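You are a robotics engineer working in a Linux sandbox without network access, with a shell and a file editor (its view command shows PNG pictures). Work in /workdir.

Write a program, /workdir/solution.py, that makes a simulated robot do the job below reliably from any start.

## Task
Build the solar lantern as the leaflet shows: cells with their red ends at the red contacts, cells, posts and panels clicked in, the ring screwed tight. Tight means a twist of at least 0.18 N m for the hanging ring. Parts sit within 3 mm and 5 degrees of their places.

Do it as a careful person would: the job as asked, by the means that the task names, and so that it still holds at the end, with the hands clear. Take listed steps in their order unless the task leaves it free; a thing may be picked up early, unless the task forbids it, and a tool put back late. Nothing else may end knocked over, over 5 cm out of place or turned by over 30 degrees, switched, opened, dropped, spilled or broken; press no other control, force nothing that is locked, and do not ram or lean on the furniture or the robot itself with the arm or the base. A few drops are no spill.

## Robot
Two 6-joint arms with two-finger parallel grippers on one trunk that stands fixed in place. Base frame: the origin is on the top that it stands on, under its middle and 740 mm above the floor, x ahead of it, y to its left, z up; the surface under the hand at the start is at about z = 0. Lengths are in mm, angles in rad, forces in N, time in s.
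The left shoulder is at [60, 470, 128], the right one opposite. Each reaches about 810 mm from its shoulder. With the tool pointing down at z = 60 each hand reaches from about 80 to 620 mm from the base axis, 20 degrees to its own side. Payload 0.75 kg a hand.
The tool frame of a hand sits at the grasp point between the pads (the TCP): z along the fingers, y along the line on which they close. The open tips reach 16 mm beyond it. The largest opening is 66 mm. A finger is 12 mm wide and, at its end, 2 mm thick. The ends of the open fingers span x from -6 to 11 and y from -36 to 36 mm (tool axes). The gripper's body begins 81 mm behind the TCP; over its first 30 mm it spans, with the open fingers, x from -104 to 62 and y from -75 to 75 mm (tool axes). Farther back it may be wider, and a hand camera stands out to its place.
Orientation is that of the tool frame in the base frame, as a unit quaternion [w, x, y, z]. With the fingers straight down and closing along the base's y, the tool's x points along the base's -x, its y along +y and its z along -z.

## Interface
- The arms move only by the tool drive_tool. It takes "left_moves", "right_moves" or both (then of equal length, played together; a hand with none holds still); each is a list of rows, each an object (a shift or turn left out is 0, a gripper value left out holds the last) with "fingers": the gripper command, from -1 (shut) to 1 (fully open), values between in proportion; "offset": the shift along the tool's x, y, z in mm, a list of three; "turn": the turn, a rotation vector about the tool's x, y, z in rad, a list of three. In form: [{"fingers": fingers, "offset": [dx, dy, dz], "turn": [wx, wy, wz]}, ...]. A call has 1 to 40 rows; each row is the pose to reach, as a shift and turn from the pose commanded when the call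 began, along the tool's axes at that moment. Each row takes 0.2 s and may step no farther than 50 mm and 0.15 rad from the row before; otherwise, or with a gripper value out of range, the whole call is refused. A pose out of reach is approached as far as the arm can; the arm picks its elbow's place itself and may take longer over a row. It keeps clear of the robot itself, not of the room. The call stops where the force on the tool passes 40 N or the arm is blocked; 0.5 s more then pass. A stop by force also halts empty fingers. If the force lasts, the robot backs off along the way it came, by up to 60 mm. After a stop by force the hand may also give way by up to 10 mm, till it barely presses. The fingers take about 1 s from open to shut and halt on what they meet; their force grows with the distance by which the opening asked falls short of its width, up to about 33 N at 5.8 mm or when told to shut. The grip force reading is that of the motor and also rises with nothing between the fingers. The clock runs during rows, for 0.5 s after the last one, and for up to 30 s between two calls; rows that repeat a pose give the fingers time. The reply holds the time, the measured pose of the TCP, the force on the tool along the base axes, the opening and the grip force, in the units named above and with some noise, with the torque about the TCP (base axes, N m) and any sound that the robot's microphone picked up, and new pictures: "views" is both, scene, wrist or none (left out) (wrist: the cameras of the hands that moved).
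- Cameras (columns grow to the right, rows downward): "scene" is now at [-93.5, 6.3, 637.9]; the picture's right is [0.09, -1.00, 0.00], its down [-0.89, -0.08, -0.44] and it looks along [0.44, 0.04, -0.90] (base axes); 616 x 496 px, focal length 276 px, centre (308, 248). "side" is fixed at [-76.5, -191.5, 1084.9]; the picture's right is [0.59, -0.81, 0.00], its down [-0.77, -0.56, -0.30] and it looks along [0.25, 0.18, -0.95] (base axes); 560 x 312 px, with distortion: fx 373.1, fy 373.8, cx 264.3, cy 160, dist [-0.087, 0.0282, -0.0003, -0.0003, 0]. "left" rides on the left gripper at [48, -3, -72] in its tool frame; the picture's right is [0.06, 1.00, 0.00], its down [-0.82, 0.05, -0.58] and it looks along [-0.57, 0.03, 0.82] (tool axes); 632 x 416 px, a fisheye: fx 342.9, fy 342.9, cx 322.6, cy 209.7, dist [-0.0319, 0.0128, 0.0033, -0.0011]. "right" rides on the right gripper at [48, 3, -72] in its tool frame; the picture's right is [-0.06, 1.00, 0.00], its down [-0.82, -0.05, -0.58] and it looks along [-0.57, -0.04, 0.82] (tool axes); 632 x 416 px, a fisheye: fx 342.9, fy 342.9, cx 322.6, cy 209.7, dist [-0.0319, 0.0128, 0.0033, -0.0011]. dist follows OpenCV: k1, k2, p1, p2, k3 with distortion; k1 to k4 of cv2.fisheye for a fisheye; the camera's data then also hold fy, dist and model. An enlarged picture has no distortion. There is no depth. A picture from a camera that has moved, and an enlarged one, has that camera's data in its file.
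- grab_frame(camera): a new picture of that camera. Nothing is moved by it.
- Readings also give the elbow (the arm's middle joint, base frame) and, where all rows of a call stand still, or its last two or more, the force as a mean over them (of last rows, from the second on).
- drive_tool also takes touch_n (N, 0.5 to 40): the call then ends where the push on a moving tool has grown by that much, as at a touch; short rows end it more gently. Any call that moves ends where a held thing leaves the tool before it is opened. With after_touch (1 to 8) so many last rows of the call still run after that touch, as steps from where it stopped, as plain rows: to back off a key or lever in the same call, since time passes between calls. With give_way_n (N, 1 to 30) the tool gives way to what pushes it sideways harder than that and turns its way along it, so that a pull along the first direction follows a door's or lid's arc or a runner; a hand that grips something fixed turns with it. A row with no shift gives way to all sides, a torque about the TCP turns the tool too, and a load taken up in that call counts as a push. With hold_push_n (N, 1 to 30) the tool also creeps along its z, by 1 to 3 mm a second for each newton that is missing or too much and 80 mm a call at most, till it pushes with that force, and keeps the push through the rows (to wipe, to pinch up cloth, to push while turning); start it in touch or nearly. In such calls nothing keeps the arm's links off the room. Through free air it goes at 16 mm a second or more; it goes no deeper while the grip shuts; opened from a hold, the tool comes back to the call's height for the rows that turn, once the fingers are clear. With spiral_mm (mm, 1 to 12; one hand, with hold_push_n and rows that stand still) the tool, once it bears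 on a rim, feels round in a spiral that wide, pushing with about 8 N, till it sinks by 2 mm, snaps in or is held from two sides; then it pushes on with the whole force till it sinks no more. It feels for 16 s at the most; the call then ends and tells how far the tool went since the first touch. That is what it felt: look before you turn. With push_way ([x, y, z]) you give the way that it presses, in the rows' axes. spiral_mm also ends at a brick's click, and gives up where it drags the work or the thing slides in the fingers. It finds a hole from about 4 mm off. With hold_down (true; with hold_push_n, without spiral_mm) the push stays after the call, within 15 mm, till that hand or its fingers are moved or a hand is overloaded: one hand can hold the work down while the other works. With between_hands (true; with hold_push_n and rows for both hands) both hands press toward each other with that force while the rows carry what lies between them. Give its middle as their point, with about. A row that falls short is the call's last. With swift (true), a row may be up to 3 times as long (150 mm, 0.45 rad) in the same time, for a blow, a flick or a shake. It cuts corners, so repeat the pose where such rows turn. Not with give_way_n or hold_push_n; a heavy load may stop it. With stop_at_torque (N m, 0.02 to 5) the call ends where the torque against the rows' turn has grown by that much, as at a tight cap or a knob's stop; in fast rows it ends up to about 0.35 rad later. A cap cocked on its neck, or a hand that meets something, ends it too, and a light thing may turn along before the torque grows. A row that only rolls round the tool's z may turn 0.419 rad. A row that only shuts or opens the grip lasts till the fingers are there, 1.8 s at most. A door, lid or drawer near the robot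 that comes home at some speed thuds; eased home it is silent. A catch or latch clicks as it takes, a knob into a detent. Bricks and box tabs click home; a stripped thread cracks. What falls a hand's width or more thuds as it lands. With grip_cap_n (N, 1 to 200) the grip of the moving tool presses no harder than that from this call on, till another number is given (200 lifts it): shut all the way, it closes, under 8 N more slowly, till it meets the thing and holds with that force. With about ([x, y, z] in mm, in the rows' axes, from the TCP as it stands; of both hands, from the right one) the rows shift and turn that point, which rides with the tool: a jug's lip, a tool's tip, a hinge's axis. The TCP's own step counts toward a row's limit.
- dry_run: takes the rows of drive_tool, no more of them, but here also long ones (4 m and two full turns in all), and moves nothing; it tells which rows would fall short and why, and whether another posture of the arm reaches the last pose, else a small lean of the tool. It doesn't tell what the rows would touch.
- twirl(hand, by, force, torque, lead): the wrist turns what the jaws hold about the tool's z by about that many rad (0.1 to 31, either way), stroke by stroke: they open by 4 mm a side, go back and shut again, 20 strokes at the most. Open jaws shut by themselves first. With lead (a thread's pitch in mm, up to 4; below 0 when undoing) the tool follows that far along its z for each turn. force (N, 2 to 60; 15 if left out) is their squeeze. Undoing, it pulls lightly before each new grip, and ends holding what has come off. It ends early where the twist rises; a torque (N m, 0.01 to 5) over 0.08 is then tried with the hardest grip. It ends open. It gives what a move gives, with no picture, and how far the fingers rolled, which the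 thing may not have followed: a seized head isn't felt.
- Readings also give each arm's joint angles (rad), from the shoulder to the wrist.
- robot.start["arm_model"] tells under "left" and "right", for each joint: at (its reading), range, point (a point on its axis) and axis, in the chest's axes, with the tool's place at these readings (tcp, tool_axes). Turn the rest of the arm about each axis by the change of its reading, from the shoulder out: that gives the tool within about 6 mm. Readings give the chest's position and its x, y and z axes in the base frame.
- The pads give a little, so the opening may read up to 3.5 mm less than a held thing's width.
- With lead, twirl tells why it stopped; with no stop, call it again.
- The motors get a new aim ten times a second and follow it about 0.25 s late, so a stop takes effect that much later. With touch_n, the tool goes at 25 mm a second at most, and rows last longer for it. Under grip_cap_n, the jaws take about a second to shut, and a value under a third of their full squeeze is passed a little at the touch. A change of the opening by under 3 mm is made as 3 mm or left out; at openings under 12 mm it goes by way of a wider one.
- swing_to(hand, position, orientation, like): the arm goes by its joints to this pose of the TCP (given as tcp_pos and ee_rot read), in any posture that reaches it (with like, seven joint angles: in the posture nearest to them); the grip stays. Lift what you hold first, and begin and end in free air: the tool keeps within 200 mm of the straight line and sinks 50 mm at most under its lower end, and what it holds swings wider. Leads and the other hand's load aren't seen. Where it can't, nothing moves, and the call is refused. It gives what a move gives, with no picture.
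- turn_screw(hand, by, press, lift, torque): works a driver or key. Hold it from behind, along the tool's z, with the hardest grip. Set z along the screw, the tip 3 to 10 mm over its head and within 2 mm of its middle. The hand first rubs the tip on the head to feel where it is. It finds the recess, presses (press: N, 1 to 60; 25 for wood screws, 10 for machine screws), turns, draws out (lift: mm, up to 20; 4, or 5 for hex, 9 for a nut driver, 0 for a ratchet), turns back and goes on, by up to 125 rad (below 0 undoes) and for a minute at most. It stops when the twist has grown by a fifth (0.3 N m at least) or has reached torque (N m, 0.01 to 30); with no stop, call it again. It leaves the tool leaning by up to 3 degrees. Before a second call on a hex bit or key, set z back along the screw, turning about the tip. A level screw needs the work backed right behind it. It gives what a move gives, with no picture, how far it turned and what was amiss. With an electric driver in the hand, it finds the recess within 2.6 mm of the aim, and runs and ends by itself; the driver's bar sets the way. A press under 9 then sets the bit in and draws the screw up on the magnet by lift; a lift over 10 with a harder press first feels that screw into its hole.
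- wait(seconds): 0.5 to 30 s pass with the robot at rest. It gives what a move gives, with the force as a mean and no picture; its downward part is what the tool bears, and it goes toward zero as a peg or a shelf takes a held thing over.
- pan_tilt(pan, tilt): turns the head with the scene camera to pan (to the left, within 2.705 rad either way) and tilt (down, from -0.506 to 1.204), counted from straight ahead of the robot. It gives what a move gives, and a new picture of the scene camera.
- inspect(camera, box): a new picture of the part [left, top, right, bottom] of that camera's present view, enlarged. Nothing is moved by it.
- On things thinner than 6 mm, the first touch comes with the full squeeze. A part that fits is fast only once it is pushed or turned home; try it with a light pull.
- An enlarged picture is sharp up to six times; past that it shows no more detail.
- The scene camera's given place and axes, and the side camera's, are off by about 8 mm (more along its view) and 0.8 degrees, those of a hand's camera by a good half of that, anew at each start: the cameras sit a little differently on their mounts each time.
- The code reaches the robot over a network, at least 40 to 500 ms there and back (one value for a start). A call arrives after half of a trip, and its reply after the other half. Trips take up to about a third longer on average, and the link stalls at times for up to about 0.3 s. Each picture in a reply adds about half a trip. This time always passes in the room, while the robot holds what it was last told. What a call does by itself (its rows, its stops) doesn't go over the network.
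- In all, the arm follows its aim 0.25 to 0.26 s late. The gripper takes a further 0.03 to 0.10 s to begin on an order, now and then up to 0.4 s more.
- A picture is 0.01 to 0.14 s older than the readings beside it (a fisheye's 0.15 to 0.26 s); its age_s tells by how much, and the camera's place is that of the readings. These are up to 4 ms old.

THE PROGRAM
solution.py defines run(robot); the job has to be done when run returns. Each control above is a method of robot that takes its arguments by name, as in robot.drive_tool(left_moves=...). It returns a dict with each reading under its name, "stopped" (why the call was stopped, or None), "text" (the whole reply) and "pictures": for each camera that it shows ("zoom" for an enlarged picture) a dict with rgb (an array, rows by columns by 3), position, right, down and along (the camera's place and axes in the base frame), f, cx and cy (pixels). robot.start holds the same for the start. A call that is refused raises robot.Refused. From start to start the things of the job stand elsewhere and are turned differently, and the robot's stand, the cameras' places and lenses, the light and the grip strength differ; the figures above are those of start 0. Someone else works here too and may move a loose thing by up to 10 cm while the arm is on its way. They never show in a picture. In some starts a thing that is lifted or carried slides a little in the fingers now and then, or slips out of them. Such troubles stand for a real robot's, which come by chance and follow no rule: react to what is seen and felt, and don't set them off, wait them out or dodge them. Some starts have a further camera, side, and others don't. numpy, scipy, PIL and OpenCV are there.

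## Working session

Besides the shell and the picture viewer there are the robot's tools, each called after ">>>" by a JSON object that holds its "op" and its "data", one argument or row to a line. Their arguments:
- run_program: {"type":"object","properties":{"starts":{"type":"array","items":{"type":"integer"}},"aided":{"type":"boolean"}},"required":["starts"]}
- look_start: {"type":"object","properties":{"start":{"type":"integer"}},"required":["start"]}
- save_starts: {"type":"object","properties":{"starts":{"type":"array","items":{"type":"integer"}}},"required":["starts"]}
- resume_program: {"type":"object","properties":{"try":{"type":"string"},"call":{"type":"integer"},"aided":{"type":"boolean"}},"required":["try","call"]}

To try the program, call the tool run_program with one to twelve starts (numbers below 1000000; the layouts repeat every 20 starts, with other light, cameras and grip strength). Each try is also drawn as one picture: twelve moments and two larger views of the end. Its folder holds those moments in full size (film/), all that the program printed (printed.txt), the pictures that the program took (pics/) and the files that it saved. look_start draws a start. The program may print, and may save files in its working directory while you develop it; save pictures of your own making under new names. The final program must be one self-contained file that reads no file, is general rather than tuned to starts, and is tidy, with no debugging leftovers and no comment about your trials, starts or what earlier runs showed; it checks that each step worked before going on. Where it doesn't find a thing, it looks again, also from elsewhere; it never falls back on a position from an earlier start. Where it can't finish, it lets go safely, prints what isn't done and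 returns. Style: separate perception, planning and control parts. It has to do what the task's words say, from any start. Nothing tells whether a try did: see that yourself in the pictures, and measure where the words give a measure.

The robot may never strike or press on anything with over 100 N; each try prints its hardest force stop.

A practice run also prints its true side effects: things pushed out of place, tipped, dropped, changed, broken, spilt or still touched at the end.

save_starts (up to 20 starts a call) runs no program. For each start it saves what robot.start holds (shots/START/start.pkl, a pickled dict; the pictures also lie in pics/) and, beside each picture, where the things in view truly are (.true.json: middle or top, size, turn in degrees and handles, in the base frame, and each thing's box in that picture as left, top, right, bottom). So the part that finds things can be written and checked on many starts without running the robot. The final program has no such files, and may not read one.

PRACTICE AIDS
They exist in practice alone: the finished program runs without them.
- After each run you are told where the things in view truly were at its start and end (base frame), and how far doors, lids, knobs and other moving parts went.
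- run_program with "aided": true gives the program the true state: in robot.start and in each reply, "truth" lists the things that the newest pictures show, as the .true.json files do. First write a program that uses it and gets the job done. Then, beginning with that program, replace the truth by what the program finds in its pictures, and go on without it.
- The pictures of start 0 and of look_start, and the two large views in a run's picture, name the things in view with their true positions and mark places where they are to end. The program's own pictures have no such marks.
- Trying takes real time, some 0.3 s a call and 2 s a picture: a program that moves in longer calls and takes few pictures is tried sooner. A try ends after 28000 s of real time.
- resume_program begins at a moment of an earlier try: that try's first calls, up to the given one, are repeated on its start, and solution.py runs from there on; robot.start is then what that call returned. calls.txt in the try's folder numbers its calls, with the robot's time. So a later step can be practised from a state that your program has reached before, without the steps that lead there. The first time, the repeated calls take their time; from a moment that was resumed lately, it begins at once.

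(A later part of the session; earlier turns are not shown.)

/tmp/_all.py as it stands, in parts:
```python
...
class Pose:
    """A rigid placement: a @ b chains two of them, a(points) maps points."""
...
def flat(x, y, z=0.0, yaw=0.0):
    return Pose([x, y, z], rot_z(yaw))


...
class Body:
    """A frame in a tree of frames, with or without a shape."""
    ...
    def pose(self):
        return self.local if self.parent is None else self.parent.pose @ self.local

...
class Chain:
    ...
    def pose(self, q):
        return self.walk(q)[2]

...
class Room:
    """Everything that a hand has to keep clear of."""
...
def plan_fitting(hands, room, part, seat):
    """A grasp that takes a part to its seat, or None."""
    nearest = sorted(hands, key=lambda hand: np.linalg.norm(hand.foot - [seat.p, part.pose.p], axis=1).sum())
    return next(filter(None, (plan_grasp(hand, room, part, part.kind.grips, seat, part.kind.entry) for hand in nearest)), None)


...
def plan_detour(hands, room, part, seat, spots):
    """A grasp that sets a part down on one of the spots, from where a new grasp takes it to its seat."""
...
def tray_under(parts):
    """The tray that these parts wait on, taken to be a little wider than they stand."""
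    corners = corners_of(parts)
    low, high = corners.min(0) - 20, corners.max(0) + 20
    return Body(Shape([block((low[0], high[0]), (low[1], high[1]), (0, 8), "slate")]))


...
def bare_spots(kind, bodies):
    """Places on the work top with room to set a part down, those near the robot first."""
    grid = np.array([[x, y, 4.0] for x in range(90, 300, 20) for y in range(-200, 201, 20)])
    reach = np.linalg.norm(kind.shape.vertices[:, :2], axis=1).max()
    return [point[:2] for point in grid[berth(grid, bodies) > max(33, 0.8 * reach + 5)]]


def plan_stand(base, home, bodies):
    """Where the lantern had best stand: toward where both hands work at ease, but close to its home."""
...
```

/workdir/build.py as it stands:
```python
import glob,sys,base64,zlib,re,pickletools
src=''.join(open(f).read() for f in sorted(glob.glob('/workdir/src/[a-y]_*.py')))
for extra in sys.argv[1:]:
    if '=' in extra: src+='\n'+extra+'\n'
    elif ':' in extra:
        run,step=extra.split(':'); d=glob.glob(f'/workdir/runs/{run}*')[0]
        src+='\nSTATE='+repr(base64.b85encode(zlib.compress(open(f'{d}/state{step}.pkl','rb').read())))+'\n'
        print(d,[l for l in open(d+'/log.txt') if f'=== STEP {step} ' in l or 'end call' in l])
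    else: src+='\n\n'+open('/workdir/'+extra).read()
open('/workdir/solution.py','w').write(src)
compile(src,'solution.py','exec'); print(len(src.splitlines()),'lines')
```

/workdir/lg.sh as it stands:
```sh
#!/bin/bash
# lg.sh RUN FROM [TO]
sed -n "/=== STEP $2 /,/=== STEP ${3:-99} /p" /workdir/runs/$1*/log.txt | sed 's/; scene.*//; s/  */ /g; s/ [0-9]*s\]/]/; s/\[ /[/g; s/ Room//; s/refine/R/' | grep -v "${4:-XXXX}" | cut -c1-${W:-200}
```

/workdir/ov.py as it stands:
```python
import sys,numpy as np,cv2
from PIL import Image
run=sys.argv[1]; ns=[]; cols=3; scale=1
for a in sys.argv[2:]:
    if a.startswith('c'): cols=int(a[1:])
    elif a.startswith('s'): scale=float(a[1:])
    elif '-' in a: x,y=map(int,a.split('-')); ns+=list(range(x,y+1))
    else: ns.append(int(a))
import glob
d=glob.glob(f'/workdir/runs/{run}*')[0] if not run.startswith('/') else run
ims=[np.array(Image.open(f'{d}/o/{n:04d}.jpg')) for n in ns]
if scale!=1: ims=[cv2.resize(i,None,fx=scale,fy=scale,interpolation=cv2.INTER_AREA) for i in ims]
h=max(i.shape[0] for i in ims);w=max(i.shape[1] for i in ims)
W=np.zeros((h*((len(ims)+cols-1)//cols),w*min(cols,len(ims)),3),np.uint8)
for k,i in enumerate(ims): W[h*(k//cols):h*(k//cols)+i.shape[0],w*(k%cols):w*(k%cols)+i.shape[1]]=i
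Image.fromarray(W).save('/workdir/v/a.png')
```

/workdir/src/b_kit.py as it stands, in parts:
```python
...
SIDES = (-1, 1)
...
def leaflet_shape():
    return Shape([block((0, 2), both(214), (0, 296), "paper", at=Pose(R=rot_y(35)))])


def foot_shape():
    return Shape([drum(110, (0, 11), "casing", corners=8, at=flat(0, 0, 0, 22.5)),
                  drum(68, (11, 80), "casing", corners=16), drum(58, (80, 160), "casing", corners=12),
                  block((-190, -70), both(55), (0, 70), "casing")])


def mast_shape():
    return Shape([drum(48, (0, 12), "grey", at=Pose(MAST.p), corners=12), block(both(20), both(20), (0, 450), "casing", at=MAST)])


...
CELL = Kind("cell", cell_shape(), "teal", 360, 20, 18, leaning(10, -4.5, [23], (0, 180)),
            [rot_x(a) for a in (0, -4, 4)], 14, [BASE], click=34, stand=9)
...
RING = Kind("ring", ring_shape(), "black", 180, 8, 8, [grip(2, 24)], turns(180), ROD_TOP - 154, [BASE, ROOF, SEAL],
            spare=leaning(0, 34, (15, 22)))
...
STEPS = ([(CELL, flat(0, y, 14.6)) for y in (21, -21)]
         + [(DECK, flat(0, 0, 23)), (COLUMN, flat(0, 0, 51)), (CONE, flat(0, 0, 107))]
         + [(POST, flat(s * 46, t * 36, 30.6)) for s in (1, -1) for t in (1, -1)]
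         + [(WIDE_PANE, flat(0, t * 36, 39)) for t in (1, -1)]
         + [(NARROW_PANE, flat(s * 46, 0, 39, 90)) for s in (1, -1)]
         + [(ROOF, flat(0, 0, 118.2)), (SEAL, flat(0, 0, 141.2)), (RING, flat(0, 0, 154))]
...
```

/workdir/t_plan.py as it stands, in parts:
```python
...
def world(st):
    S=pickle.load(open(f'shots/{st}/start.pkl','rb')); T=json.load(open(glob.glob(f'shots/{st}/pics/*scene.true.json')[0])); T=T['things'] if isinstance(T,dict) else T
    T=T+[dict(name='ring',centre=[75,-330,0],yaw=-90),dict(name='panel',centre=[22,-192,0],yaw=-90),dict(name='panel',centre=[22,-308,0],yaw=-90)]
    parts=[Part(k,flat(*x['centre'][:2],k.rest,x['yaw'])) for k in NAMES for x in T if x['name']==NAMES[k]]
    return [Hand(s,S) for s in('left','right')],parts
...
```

```bash
cd /workdir && cat > t_pl3.py <<'E'
exec(open('/workdir/t_plan.py').read().split("if __name__")[0])
for st in map(int,sys.argv[1:]):
    hands,parts=world(st); base=parts[0]; fix=[Body(foot_shape(),Pose(h.foot)) for h in hands]+[Body(mast_shape()),Body(leaflet_shape(),flat(345,0))]
    trays=[tray_under([p for p in parts[1:] if p.pose.p[1]*s>0]) for s in SIDES]
    base.local=plan_stand(base,base.pose,fix+parts[1:]+trays)
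    out=[]; t=time.time()
    for kind,seat in STEPS:
        part=min([p for p in parts if p.kind is kind and p.parent is None],key=lambda p:abs(p.pose.p[1]))
        room=Room([p for p in parts+fix if p is not part])
        if kind in (CELL,RING):
          g=plan_fitting(hands,room,part,base.pose@seat)
          if not g:
            d=plan_detour(hands,room,part,base.pose@seat,bare_spots(kind,[p for p in parts+fix if p is not part]+trays))
            out.append(kind.name[:3]+str(part.pose.p[:2].round())+('-detour' if d else '-NONE'))
        part.parent=base; part.local=seat
    print(st,f'{base.pose.p[:2].round()} {base.pose.yaw:.0f}',' '.join(out),f'{time.time()-t:.0f}s',flush=True)
E
(python3 t_pl3.py 0 2 4 6 8 10 12 14 16 18 > p0.txt & python3 t_pl3.py 1 3 5 7 9 11 13 15 17 19 > p1.txt; wait); cat p0.txt p1.txt; python3 build.py z_dev.py x_job.py
```

```text
0 [202.  14.] -71 cel[ 52. 330.]-detour rin[  75. -330.]-detour 3s
2 [205.  25.] -110 rin[  75. -330.]-detour 2s
4 [205.  25.] -90 rin[  75. -330.]-detour 2s
6 [205.  25.] -81 rin[  75. -330.]-detour 2s
8 [205.  25.] -106 rin[  75. -330.]-detour 2s
10 [205.  25.] -53 rin[  75. -330.]-detour 9s
12 [205.  25.] -105 rin[  75. -330.]-detour 2s
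14 [205.  25.] -71 rin[  75. -330.]-detour 2s
16 [205.  25.] -106 rin[  75. -330.]-detour 2s
18 [205.  25.] -72 rin[  75. -330.]-detour 2s
1 [205.  25.] -77 rin[  75. -330.]-detour 2s
3 [205.  25.] -92 rin[  75. -330.]-detour 2s
5 [205.  25.] -101 rin[  75. -330.]-detour 2s
7 [205.  25.] -73 rin[  75. -330.]-detour 2s
9 [205.  25.] -76 rin[  75. -330.]-detour 2s
11 [205.  25.] -100 rin[  75. -330.]-detour 2s
13 [205.  25.] -106 rin[  75. -330.]-detour 2s
15 [205.  25.] -107 rin[  75. -330.]-detour 2s
17 [205.  20.] -93 rin[  75. -330.]-detour 2s
19 [205.  25.] -89 rin[  75. -330.]-detour 2s
2448 lines
```

>>> {"op": "run_program", "data": {
  "starts": [27,34,35,38],
  "aided": true
}}

```text
start 27: the program ran to its end; ended at 2104 s after 1372 calls; force stops 1, the hardest at 40 N; side effects: none; picture: runs/037_start27/film.png
truly, at the start (base frame, mm): lantern base middle [212.0, -13.0, 80.0], turned -73.0 degrees; lantern deck middle [105.0, -210.0, 22.0], turned -90.0 degrees; led column middle [255.0, -330.0, 36.0], turned -90.0 degrees; mirror cone middle [195.0, -330.0, 15.0], turned -90.0 degrees; wide frosted pane middle [206.0, 340.0, 50.0], turned -88.0 degrees; narrow frosted pane middle [211.0, 230.0, 50.0], turned -88.0 degrees; wide frosted pane middle [266.0, 343.0, 50.0], turned -88.0 degrees; narrow frosted pane middle [270.0, 233.0, 50.0], turned -88.0 degrees; lantern roof middle [230.0, -210.0, 20.0], turned -90.0 degrees; red seal middle [130.0, -330.0, 12.0], turned -90.0 degrees; lantern cell middle [45.0, 333.0, 20.0], turned -88.0 degrees; lantern cell middle [49.0, 223.0, 20.0], turned -88.0 degrees; corner post middle [124.0, 357.0, 55.0], turned -88.0 degrees; corner post middle [126.0, 307.0, 55.0], turned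 -88.0 degrees; corner post middle [128.0, 257.0, 55.0], turned -88.0 degrees; corner post middle [130.0, 207.0, 55.0], turned -88.0 degrees
truly, at the end (base frame, mm): lantern base middle [205.0, 27.0, 80.0], turned -76.0 degrees; lantern deck middle [205.0, 27.0, 38.0], turned 104.0 degrees; led column middle [205.0, 27.0, 80.0], turned 154.0 degrees; mirror cone middle [206.0, 27.0, 115.0], turned 161.0 degrees; wide frosted pane middle [240.0, 36.0, 81.0], turned -76.0 degrees; narrow frosted pane middle [216.0, -17.0, 81.0], turned 14.0 degrees; wide frosted pane middle [171.0, 18.0, 81.0], turned -76.0 degrees; narrow frosted pane middle [194.0, 72.0, 81.0], turned 14.0 degrees; lantern roof middle [206.0, 27.0, 130.0], turned -76.0 degrees; red seal middle [206.0, 27.0, 146.0], turned 137.0 degrees; lantern cell middle [185.0, 22.0, 16.0], turned -76.0 degrees; lantern cell middle [226.0, 32.0, 16.0], turned -75.0 degrees; corner post middle [159.0, 63.0, 78.0], turned -76.0 degrees; corner post middle [229.0, 80.0, 77.0], turned -76.0 degrees; corner post middle [181.0, -26.0, 78.0], turned -76.0 degrees; corner post middle [251.0, -8.0, 77.0], turned -77.0 degrees
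Step 3: the deck doesn't go home.
Step 15: the seal doesn't enter.
Step 15: the seal doesn't enter.
Step 15: the seal doesn't enter.
Step 17: the arm was stopped in row 4 (right hand): the force on the tool passed its limit at 40 N (the readings are from after the stop); the commanded pose is now the measured one.
done 18 unheard -1

start 34: the program ran to its end; ended at 1410 s after 966 calls; force stops 0; side effects: none; picture: runs/037_start34/film.png
truly, at the start (base frame, mm): lantern base middle [211.0, 7.0, 80.0], turned -71.0 degrees; lantern deck middle [105.0, -210.0, 22.0], turned -90.0 degrees; led column middle [255.0, -330.0, 36.0], turned -90.0 degrees; mirror cone middle [195.0, -330.0, 15.0], turned -90.0 degrees; wide frosted pane middle [196.0, 340.0, 50.0], turned -89.0 degrees; narrow frosted pane middle [197.0, 230.0, 50.0], turned -89.0 degrees; wide frosted pane middle [256.0, 341.0, 50.0], turned -89.0 degrees; narrow frosted pane middle [257.0, 231.0, 50.0], turned -89.0 degrees; lantern roof middle [230.0, -210.0, 20.0], turned -90.0 degrees; red seal middle [130.0, -330.0, 12.0], turned -90.0 degrees; lantern cell middle [34.0, 338.0, 20.0], turned -89.0 degrees; lantern cell middle [36.0, 228.0, 20.0], turned -89.0 degrees; corner post middle [114.0, 359.0, 55.0], turned -89.0 degrees; corner post middle [115.0, 309.0, 55.0], turned -89.0 degrees; corner post middle [115.0, 259.0, 55.0], turned -89.0 degrees; corner post middle [116.0, 209.0, 55.0], turned -89.0 degrees
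truly, at the end (base frame, mm): lantern base middle [223.0, 52.0, 80.0], turned -80.0 degrees; lantern deck middle [224.0, 52.0, 38.0], turned 100.0 degrees; led column middle [224.0, 52.0, 80.0], turned 99.0 degrees; mirror cone middle [223.0, 52.0, 115.0], turned 70.0 degrees; wide frosted pane middle [259.0, 58.0, 82.0], turned -80.0 degrees; narrow frosted pane middle [232.0, 7.0, 82.0], turned 10.0 degrees; wide frosted pane middle [170.0, 76.0, 41.0], turned -79.0 degrees; narrow frosted pane middle [216.0, 98.0, 82.0], turned 10.0 degrees; lantern roof middle [84.0, 103.0, 16.0], turned -79.0 degrees; red seal middle [130.0, -330.0, 12.0], turned -90.0 degrees; lantern cell middle [203.0, 48.0, 16.0], turned -79.0 degrees; lantern cell middle [244.0, 56.0, 16.0], turned -80.0 degrees; corner post middle [180.0, 91.0, 78.0], turned -79.0 degrees; corner post middle [251.0, 104.0, 78.0], turned -80.0 degrees; corner post middle [196.0, 1.0, 78.0], turned -80.0 degrees; corner post middle [267.0, 13.0, 78.0], turned -80.0 degrees
Step 1: the left arm's sightings don't agree.
Step 11: the lantern is not where it was seen.
Step 11: the wide pane sticks.
Step 11: the lantern is not where it was seen.
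Step 11: the wide pane sticks.
Step 11: the lantern is not where it was seen.
Step 13: the lantern is not where it was seen.
Step 14: the lantern is not where it was seen.
Step 14: the lantern is not in sight.
Step 14: the lantern is not in sight.
Step 14: the lantern is not where it was seen.
Step 14: the lantern is not in sight.
Step 14: the lantern is not in sight.
Step 14: the lantern is not where it was seen.
Step 14: the lantern is not in sight.
done 13 unheard 0

start 35: the program ran to its end; ended at 1551 s after 931 calls; force stops 0; side effects: none; picture: runs/037_start35/film.png
truly, at the start (base frame, mm): lantern base middle [192.0, 44.0, 80.0], turned -107.0 degrees; lantern deck middle [105.0, -210.0, 22.0], turned -90.0 degrees; led column middle [255.0, -330.0, 36.0], turned -90.0 degrees; mirror cone middle [195.0, -330.0, 15.0], turned -90.0 degrees; wide frosted pane middle [205.0, 338.0, 50.0], turned -91.0 degrees; narrow frosted pane middle [203.0, 228.0, 50.0], turned -91.0 degrees; wide frosted pane middle [265.0, 336.0, 50.0], turned -91.0 degrees; narrow frosted pane middle [263.0, 226.0, 50.0], turned -91.0 degrees; lantern roof middle [230.0, -210.0, 20.0], turned -90.0 degrees; red seal middle [130.0, -330.0, 12.0], turned -90.0 degrees; lantern cell middle [44.0, 342.0, 20.0], turned -91.0 degrees; lantern cell middle [41.0, 232.0, 20.0], turned -91.0 degrees; corner post middle [125.0, 360.0, 55.0], turned -91.0 degrees; corner post middle [123.0, 310.0, 55.0], turned -91.0 degrees; corner post middle [122.0, 260.0, 55.0], turned -91.0 degrees; corner post middle [121.0, 210.0, 55.0], turned -91.0 degrees
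truly, at the end (base frame, mm): lantern base middle [201.0, 27.0, 80.0], turned -107.0 degrees; lantern deck middle [202.0, 27.0, 38.0], turned -107.0 degrees; led column middle [202.0, 27.0, 80.0], turned 163.0 degrees; mirror cone middle [202.0, 27.0, 115.0], turned 171.0 degrees; wide frosted pane middle [167.0, 37.0, 82.0], turned 73.0 degrees; narrow frosted pane middle [215.0, 71.0, 82.0], turned -17.0 degrees; wide frosted pane middle [236.0, 17.0, 82.0], turned -107.0 degrees; narrow frosted pane middle [188.0, -17.0, 82.0], turned -17.0 degrees; lantern roof middle [211.0, -58.0, 59.0], turned -104.0 degrees; red seal middle [130.0, -330.0, 12.0], turned -90.0 degrees; lantern cell middle [182.0, 33.0, 16.0], turned -108.0 degrees; lantern cell middle [222.0, 20.0, 16.0], turned -108.0 degrees; corner post middle [181.0, 82.0, 78.0], turned -107.0 degrees; corner post middle [250.0, 60.0, 78.0], turned -107.0 degrees; corner post middle [154.0, -6.0, 78.0], turned -108.0 degrees; corner post middle [223.0, -28.0, 78.0], turned -107.0 degrees
Step 14: the roof slipped out of the fingers.
Step 14: the roof slipped out of the fingers.
Step 14: no roof is to be found.
Step 14: no roof is to be found.
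Step 14: no roof is to be found.
Step 14: no roof is to be found.
Step 14: no roof is to be found.
Step 14: no roof is to be found.
done 13 unheard 0

start 38: the program ran to its end; ended at 1837 s after 1057 calls; force stops 1, the hardest at 40 N; side effects: none; picture: runs/037_start38/film.png
truly, at the start (base frame, mm): lantern base middle [218.0, 17.0, 80.0], turned -72.0 degrees; lantern deck middle [105.0, -210.0, 22.0], turned -90.0 degrees; led column middle [255.0, -330.0, 36.0], turned -90.0 degrees; mirror cone middle [195.0, -330.0, 15.0], turned -90.0 degrees; wide frosted pane middle [203.0, 337.0, 50.0], turned -92.0 degrees; narrow frosted pane middle [199.0, 227.0, 50.0], turned -92.0 degrees; wide frosted pane middle [263.0, 335.0, 50.0], turned -92.0 degrees; narrow frosted pane middle [259.0, 225.0, 50.0], turned -92.0 degrees; lantern roof middle [230.0, -210.0, 20.0], turned -90.0 degrees; red seal middle [130.0, -330.0, 12.0], turned -90.0 degrees; lantern cell middle [42.0, 343.0, 20.0], turned -92.0 degrees; lantern cell middle [38.0, 233.0, 20.0], turned -92.0 degrees; corner post middle [123.0, 360.0, 55.0], turned -92.0 degrees; corner post middle [121.0, 310.0, 55.0], turned -92.0 degrees; corner post middle [119.0, 260.0, 55.0], turned -92.0 degrees; corner post middle [117.0, 210.0, 55.0], turned -92.0 degrees
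truly, at the end (base frame, mm): lantern base middle [201.0, 26.0, 80.0], turned -73.0 degrees; lantern deck middle [203.0, 26.0, 38.0], turned 106.0 degrees; led column middle [203.0, 26.0, 80.0], turned 151.0 degrees; mirror cone middle [203.0, 26.0, 115.0], turned 107.0 degrees; wide frosted pane middle [168.0, 16.0, 81.0], turned -74.0 degrees; narrow frosted pane middle [189.0, 69.0, 81.0], turned -164.0 degrees; wide frosted pane middle [237.0, 36.0, 81.0], turned -74.0 degrees; narrow frosted pane middle [215.0, -18.0, 81.0], turned -164.0 degrees; lantern roof middle [203.0, 26.0, 130.0], turned -74.0 degrees; red seal middle [203.0, 26.0, 146.0], turned 138.0 degrees; lantern cell middle [182.0, 20.0, 16.0], turned -73.0 degrees; lantern cell middle [223.0, 32.0, 15.0], turned -74.0 degrees; corner post middle [155.0, 60.0, 77.0], turned -74.0 degrees; corner post middle [224.0, 80.0, 77.0], turned -74.0 degrees; corner post middle [181.0, -29.0, 78.0], turned -74.0 degrees; corner post middle [250.0, -8.0, 77.0], turned -73.0 degrees
Step 16: the ring doesn't enter.
Step 17: the arm was stopped in row 2 (right hand): the force on the tool passed its limit at 40 N (the readings are from after the stop); the commanded pose is now the measured one.
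done 18 unheard 0
```

```bash
cd /workdir && W=190 ./lg.sh 037_start34 9 11 "slide\|acquire" | head -90
```

```text
[548] === STEP 9 call 548 real 710 setbacks 0
[548] > install wide pane (0.0,36.0,39.0 y0.0 l0.0)
[548] > fetch wide pane (0.0,36.0,39.0 y0.0 l0.0)
[548] > take wide pane Grasp
[548] > grasp wide pane Grasp
[549] < travel (206.1,352.2,139.0 y89.9 l171.9) miss [-1.04 -0.47 -1.11][-0. 0.22 0.19] F[2.5 -3.8 0.5] w37.1
[550] > locate left wide pane
[553] track wide pane [196, 197] 0.98/229 1.00/147 => -1.9 2.6 0.4 |-0.1 -0.2 0.5
[553] < locate 3.31 
[559] < fetch left 
[559] > insert left (0.0,36.0,39.0 y0.0 l0.0)
[560] < travel (262.0,73.7,222.4 y100.3 l171.9) miss [-0.89 4.05 2.29][-0.17 0.12 -0.07] F[-1.8 6.6 -3.9] w1.7 load(-4.1,35.8,136.3 y179.9 l0.2)
[560] > enter left (-0.0,36.0,39.0 y180.0 l0.0)
[560] > size_up left (-0.0,36.0,39.0 y180.0 l0.0)
[563] R [198] wide pane 0.85/159 ; pinch -0.0 0.2 -0.0 |-0.0 -0.0 -0.1
[563] R [199] wide pane 0.84/158 ; pinch 0.0 -0.0 0.0 |0.0 0.0 0.0
[567] R [200, 201] deck 0.88/372, post 0.90/269, post 0.86/121, post 0.85/354, post 0.83/136, wide pane 0.74/124 ; base -0.7 0.3 -0.4 |0.3 0.2 -0.0
[570] < dip (261.4,75.1,212.0 y100.2 l172.5) 7 miss [-0.11 1.07 6.45] droop[-1.47 1.92] F[-3.8 11. -5.2] w1.7 load(-1.4,36.6,130.4 y179.9 l0.5)
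[573] R [202, 203] deck 0.90/459, post 0.89/255, post 0.89/127, post 0.84/345, post 0.83/142, wide pane 0.77/130 ; base 0.2 -0.5 -0.1 |0.2 0.2 0.0
[574] < dip (261.1,74.8,212.2 y100.2 l172.5) 3.50 miss [0.3 0.31 3.28] droop[-2.14 4.58] F[-3.6 9.5 -4.3] w1.7 load(-0.6,36.7,127.3 y179.9 l0.2)
[575] < dip (261.1,74.8,212.2 y100.2 l172.5) -4.50 miss [0.38 -0.95 -4.36] droop[-2.14 4.58] F[-2.9 8.1 -2. ] w1.7 load(0.7,36.5,119.6 y179.9 l0.9)
[575] < enter True 
[575] > lower left (-0.0,36.0,39.0 y180.0 l0.0)
[582] R [204, 205] deck 0.84/423, post 0.90/357, post 0.89/165, post 0.83/456, post 0.84/183, wide pane 0.53/38 ; base 0.1 0.3 0.0 |0.3 0.2 0.1
[583] < relax F[-1. 1.5 -2.5] w1.7 load(0.5,35.4,42.8 y179.9 l0.1)
[583] < lower True 
[583] < insert (-0.0,36.0,39.0 y180.0 l0.0) 
[583] > fasten left (-0.0,36.0,39.0 y180.0 l0.0)
[583] > let_go left base (-0.0,36.0,39.0 y180.0 l0.0)
[586] > secure wide pane
[586] clicks 6
[586] TRUE base (222.0,52.0,0.0 y-80.0 l0.0) wide frosted pane [-1. 38.] z40.0 y0 t0
[586] === STEP 10 call 586 real 757 setbacks 0
[586] > install wide pane (0.0,-36.0,39.0 y0.0 l0.0)
[586] > fetch wide pane (0.0,-36.0,39.0 y0.0 l0.0)
[586] > take wide pane Grasp
[586] > grasp wide pane Grasp
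[587] < travel (265.9,352.6,139.0 y89.9 l171.9) miss [-0.34 -0.55 1.3 ][0.01 -0.1 0.42] F[3.8 -4.4 1.3] w27.9
[588] > locate left wide pane
[591] track wide pane [206, 207] 0.99/230 0.96/135 => -2.1 3.1 0.5 |0.4 -0.3 0.6
[591] < locate 3.76 
[596] < fetch left 
[596] > insert left (0.0,-36.0,39.0 y0.0 l0.0)
[597] < travel (190.7,61.2,220.8 y100.4 l171.7) miss [-1.47 -0.23 2.48][-0.34 0.06 0.14] F[2.5 -9.1 3.1] w1.7 load(0.1,-37.1,136.6 y-179.9 l0.3)
[597] > enter left (-0.0,-36.0,39.0 y180.0 l0.0)
[597] > size_up left (-0.0,-36.0,39.0 y180.0 l0.0)
[600] R [208] wide pane 0.33/60 ; pinch -0.0 0.8 -0.0 |-0.9 0.0 -0.1
[600] R [209] wide pane 0.30/65 ; pinch 0.0 0.1 -0.0 |-1.0 0.0 -0.5
[604] R [210, 211] deck 0.68/264, post 0.54/247, post 0.83/164, post 0.68/121, post 0.83/32, wide pane 0.04/7 ; base -0.5 -0.1 0.3 |0.1 0.2 -0.1
[606] < dip (190.2,61.8,211.1 y99.7 l171.6) 7 miss [0.79 -0.4 8.28] droop[-3.44 3.53] F[-2.7 7.5 -2.9] w1.7 load(0.3,-35.1,132.3 y180.0 l0.9)
[609] R [212, 213] deck 0.75/336, post 0.51/232, post 0.86/160, post 0.62/91, post 0.72/57, wide pane 0.06/14 ; base -0.3 -0.0 0.4 |0.2 0.2 0.0
[610] < dip (190.1,62.0,211.2 y99.8 l171.6) 3.50 miss [0.37 -0.44 4.62] droop[-4.13 3.27] F[-1.1 5.7 -2.2] w1.7 load(0.2,-35.4,128.6 y180.0 l0.4)
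[611] < dip (190.1,62.0,211.2 y99.8 l171.6) -4.50 miss [-0.27 -0.13 -5.4 ] droop[-4.13 3.27] F[-2.9 6.7 -2.3] w1.7 load(-0.2,-36.1,118.6 y180.0 l1.1)
[611] < enter True 
[611] > lower left (-0.0,-36.0,39.0 y180.0 l0.0)
[614] CALL drive_tool None ['heard: pop']
[618] R [214, 215] deck 0.51/209, post 0.08/41, post 0.70/127, post 0.83/157, post 0.48/26, wide pane 0.02/2 ; base 1.0 0.1 -0.1 |0.2 -0.0 -0.6
[618] ! lower the lantern is not where it was seen
[618] ! insert the lantern is not where it was seen
[618] ! install the lantern is not where it was seen
[618] === STEP 10r1 call 618
[618] > recover
[618] > withdraw right
[618] > find_lantern
[619] track deck [216] 0.49/269 | 0.49/264 | 0.49/269 => -0.4 -0.2 0.0 |0.0 -0.3 -0.7
[619] === STEP 10 call 619 real 813 setbacks 1
[619] > install wide pane (0.0,-36.0,39.0 y0.0 l0.0)
[619] > insert left (0.0,-36.0,39.0 y0.0 l0.0)
[621] < travel (190.1,63.9,220.8 y99.1 l172.0) miss [0.92 -0.84 -0.78][-0.31 0.18 0.01] F[-3.6 10.1 -4. ] w1.7 load(1.9,-35.5,133.3 y-180.0 l0.4)
[621] > enter left (-0.0,-36.0,39.0 y-180.0 l0.0)
[621] > size_up left (-0.0,-36.0,39.0 y-180.0 l0.0)
[624] R [217] wide pane 0.30/55 ; pinch -0.0 -0.6 -0.0 |2.8 -0.0 -0.3
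[624] R [218] wide pane 0.30/55 ; pinch 0.0 -0.1 -0.0 |1.3 0.0 0.3
[628] R [219, 220] deck 0.82/403, post 0.38/156, post 0.88/188, post 0.70/84, post 0.81/74, wide pane 0.05/10 ; base 0.8 0.2 0.1 |0.1 0.1 0.1
[630] < dip (190.4,62.3,210.9 y99.1 l171.5) 7 miss [-0.9 0.55 6.66] droop[-2.75 3.46] F[-2.2 9.3 -5.1] w1.7 load(-0.8,-36.6,130.7 y-179.7 l0.5)
[633] R [221, 222] deck 0.81/400, post 0.32/136, post 0.87/171, post 0.72/87, post 0.63/60, wide pane 0.07/15 ; base -0.4 -0.1 -0.1 |0.2 0.1 0.0
[634] < dip (190.1,62.6,210.7 y99.1 l171.4) 3.50 miss [-0.59 -0.98 3.31] droop[-1.3 2.95] F[-2.4 8.7 -3. ] w1.7 load(0.7,-36.5,127.3 y-179.9 l0.3)
[635] < dip (190.1,62.6,210.7 y99.1 l171.4) -4.50 miss [-0.86 -0.54 -4.86] droop[-1.3 2.95] F[-3.3 9.3 -4.5] w1.7 load(0.3,-36.7,119.1 y179.6 l1.0)
[635] < enter True 
[635] > lower left (-0.0,-36.0,39.0 y-180.0 l0.0)
[638] ! lower the wide pane sticks
[638] ! insert the wide pane sticks
[638] ! install the wide pane sticks
[638] === STEP 10r2 call 638
[638] > recover
[638] > withdraw right
[638] > find_lantern
[639] track deck [223] 0.73/432 | 0.73/433 | 0.73/433 => -0.2 0.3 -0.1 |-0.0 -0.1 0.0
[639] === STEP 10 call 639 real 854 setbacks 2
[639] > install wide pane (0.0,-36.0,39.0 y0.0 l0.0)
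```

```bash
cd /workdir && python3 ov.py 037_start34 206-215 c4 s0.62
```

```text
(no output)
```

View /workdir/v/a.png

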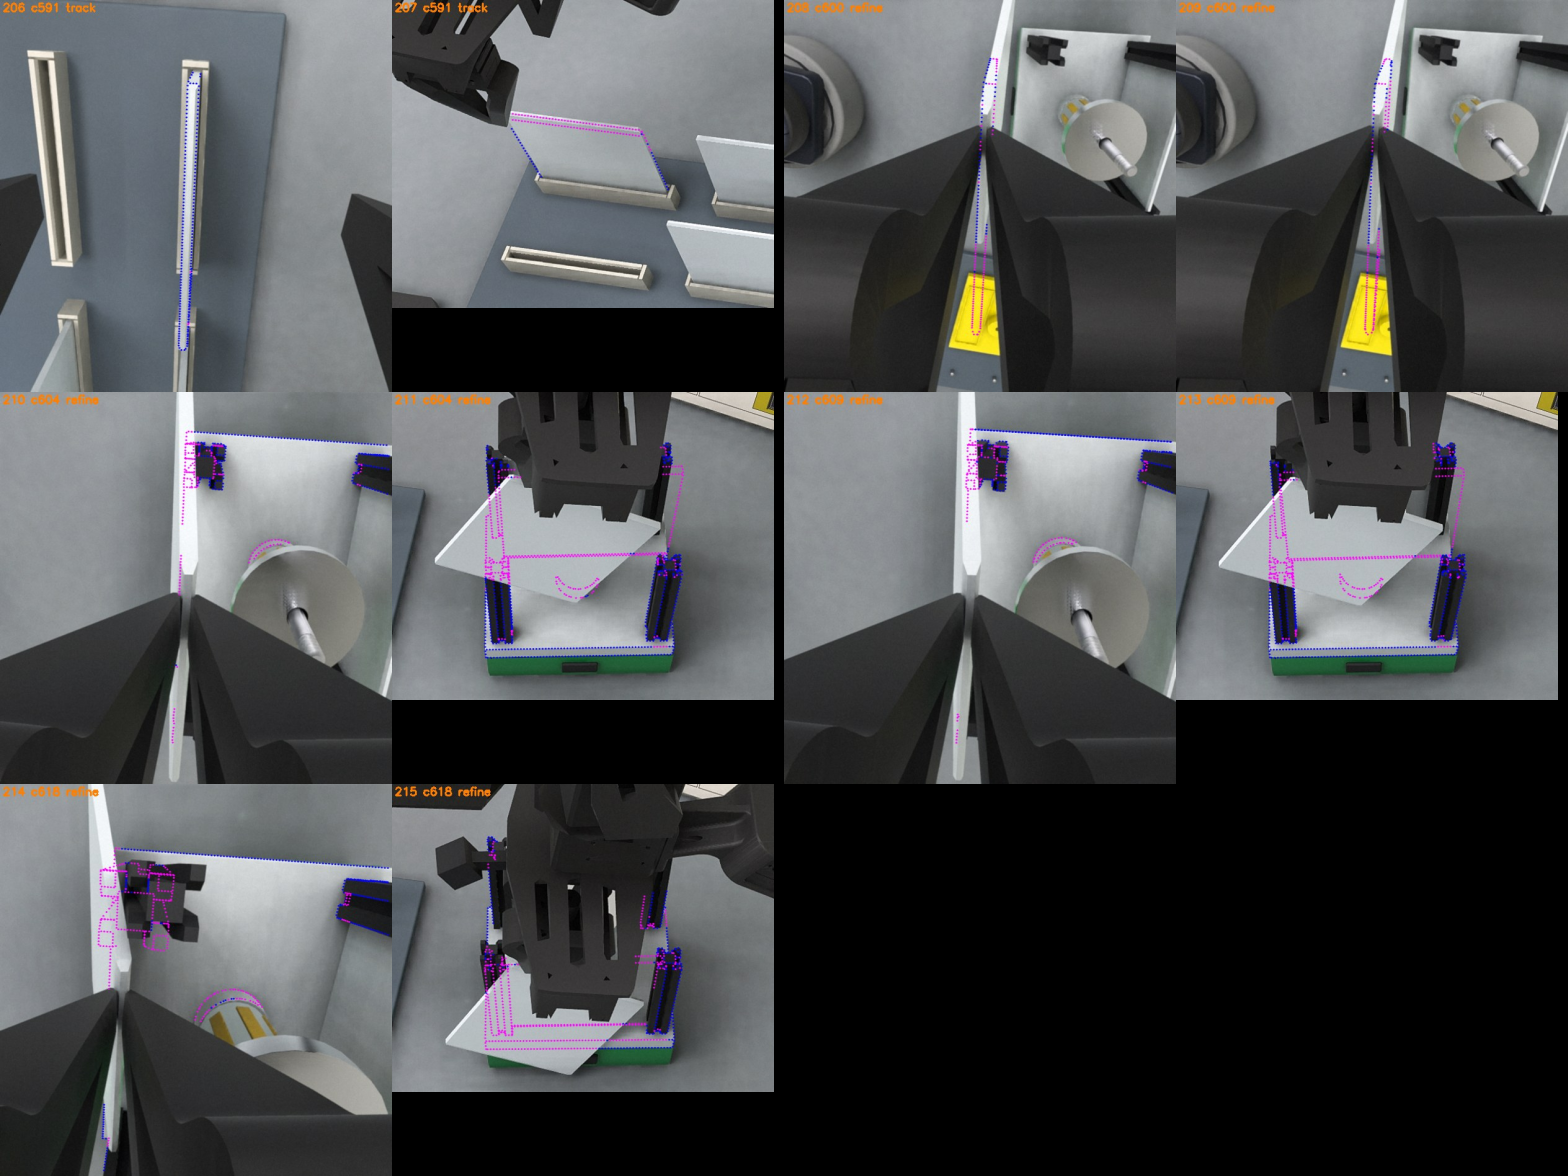

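```bash
cd /workdir && W=230 ./lg.sh 037_start35 13 99 "acquire\|confirm" | head -64; sed -n '/^8[0-9][0-9] /p' runs/037_start35/calls.txt | head -5
```

```text
[681] === STEP 13 call 681 real 948 setbacks 0
[681] > install roof (0.0,0.0,118.2 y0.0 l0.0)
[681] > fetch roof (0.0,0.0,118.2 y0.0 l0.0)
[681] > take roof Grasp
[681] > grasp roof Grasp
[682] < travel (340.0,422.9,240.0 y170.5 l180.0) miss [-0.18 0.19 -1.8 ][0.13 0.47 -0.18] F[6.1 -2.5 3.9] w27.9
[683] < travel (231.0,-218.6,83.1 y-89.9 l168.0) miss [-0.26 0.69 0.1 ][-0.07 -0.12 0.14] F[1.9 -0.8 3.8] w66.0
[684] > locate right roof
[687] track roof [211, 212] 0.69/394 0.85/294 | 0.69/396 0.85/295 | 0.70/400 0.85/294 | 0.69/397 0.85/295 => -0.3 -0.1 0.9 |0.1 -0.3 -0.1
[687] < locate 0.98 
[689] < slide (230.9,-212.8,59.6 y-90.1 l168.3) miss [0.71 -0.52 0.17][0.3 0.02 -0.41] F[1.6 0.3 2.1] w38.1
[690] < slide (230.9,-208.7,40.0 y-90.1 l168.3) miss [0.05 -0.77 0.16][-0.19 -0.03 0.19] F[1.1 0.3 3.1] w38.1
[692] CALL drive_tool stopped in row 6 (right hand): the held thing left the tool; the commanded pose is now the measured one ['stopped in row 6 (right hand): the held thing left the tool; the commanded pose is now the measured on
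[692] ! slide the roof slipped out of the fingers
[692] ! take the roof slipped out of the fingers
[692] ! fetch the roof slipped out of the fingers
[692] ! install the roof slipped out of the fingers
[692] === STEP 13r1 call 692
[692] > recover
[692] > withdraw left
[692] > withdraw right
[694] < travel (340.0,-423.1,240.0 y-170.5 l180.0) miss [1.31 -0.59 0.12][0.08 -0.5 -0.23] F[2.1 0.9 -2.6] w0.0
[694] > find_lantern
[695] track deck [213] 0.77/735 | 0.77/736 | 0.77/732 => 0.6 -0.3 0.0 |0.4 -0.1 -0.1
[695] > survey
[698] found 0 of 0 [214, 215, 216] 
[698] === STEP 13 call 698 real 969 setbacks 1
[698] > install roof (0.0,0.0,118.2 y0.0 l0.0)
[698] > fetch roof (0.0,0.0,118.2 y0.0 l0.0)
[698] > take roof Grasp
[698] > grasp roof Grasp
[699] < travel (230.4,-217.7,83.1 y-90.0 l168.0) miss [0.09 1.13 -0.54][0.17 0.06 0.24] F[0.9 0.2 2.4] w0.0
[700] > locate right roof
[703] track roof [217, 218] 0.72/408 0.83/290 | 0.72/407 0.84/291 | 0.69/394 0.84/291 | 0.72/407 0.84/291 => -0.2 -0.1 1.0 |0.1 -0.2 0.5
[703] < locate 1.06 
[705] < slide (230.2,-212.1,59.7 y-89.4 l168.2) miss [-0.14 -0.12 -0.07][0.1 -0.13 0.17] F[1.7 0.6 3.2] w38.1
[706] < slide (230.2,-208.0,40.2 y-89.4 l168.2) miss [0.01 -0.31 0.13][-0.04 -0.21 -0.08] F[0.9 0.7 3.4] w38.1
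[708] < slide (229.6,-208.1,64.3 y-89.2 l168.3) miss [-1.17 0.12 -2.29][0.03 0.3 0.3 ] F[-0.7 0.3 -5.2] w24.3
[708] > check_grip right
[711] track roof [219, 220] 0.69/124 0.82/249 | 0.68/132 0.56/162 | 0.69/124 0.81/249 | 0.66/120 0.82/248 => 1.6 -0.3 -1.5 |-0.2 -0.5 0.1
[711] < fetch right 
[711] > insert right (0.0,0.0,118.2 y0.0 l0.0)
[712] CALL drive_tool stopped in row 15 (right hand): the held thing left the tool; the commanded pose is now the measured one ['stopped in row 15 (right hand): the held thing left the tool; the commanded pose is now the measured 
[712] ! travel the roof slipped out of the fingers
[712] ! insert the roof slipped out of the fingers
[712] ! install the roof slipped out of the fingers
[712] === STEP 13r2 call 712
[712] > recover
[712] > withdraw left
[712] > withdraw right
[714] < travel (340.0,-423.1,240.0 y-170.5 l180.0) miss [0.07 -0.48 0.88][-0.12 -0.23 -0.29] F[6.2 1.5 2.4] w0.0
[714] > find_lantern
[715] track deck [221] 0.74/674 | 0.74/671 | 0.74/672 => -0.1 0.2 -0.0 |0.1 0.0 0.1
[715] > survey
[718] found 0 of 1 [222, 223, 224] 
[718] === STEP 13 call 718 real 999 setbacks 2
[718] > install roof (0.0,0.0,118.2 y0.0 l0.0)
[718] > fetch roof (0.0,0.0,118.2 y0.0 l0.0)
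[718] > search roof
[721] found 0 of 1 [225] 
[724] found 0 of 1 [226] 
[727] found 0 of 1 [227] 
[730] found 0 of 1 [228] 
[733] found 0 of 1 [229] 
800 1290.3 s drive_tool
801 1291.6 s wait
802 1291.8 s grab_frame
803 1295.0 s drive_tool
804 1296.2 s wait
```

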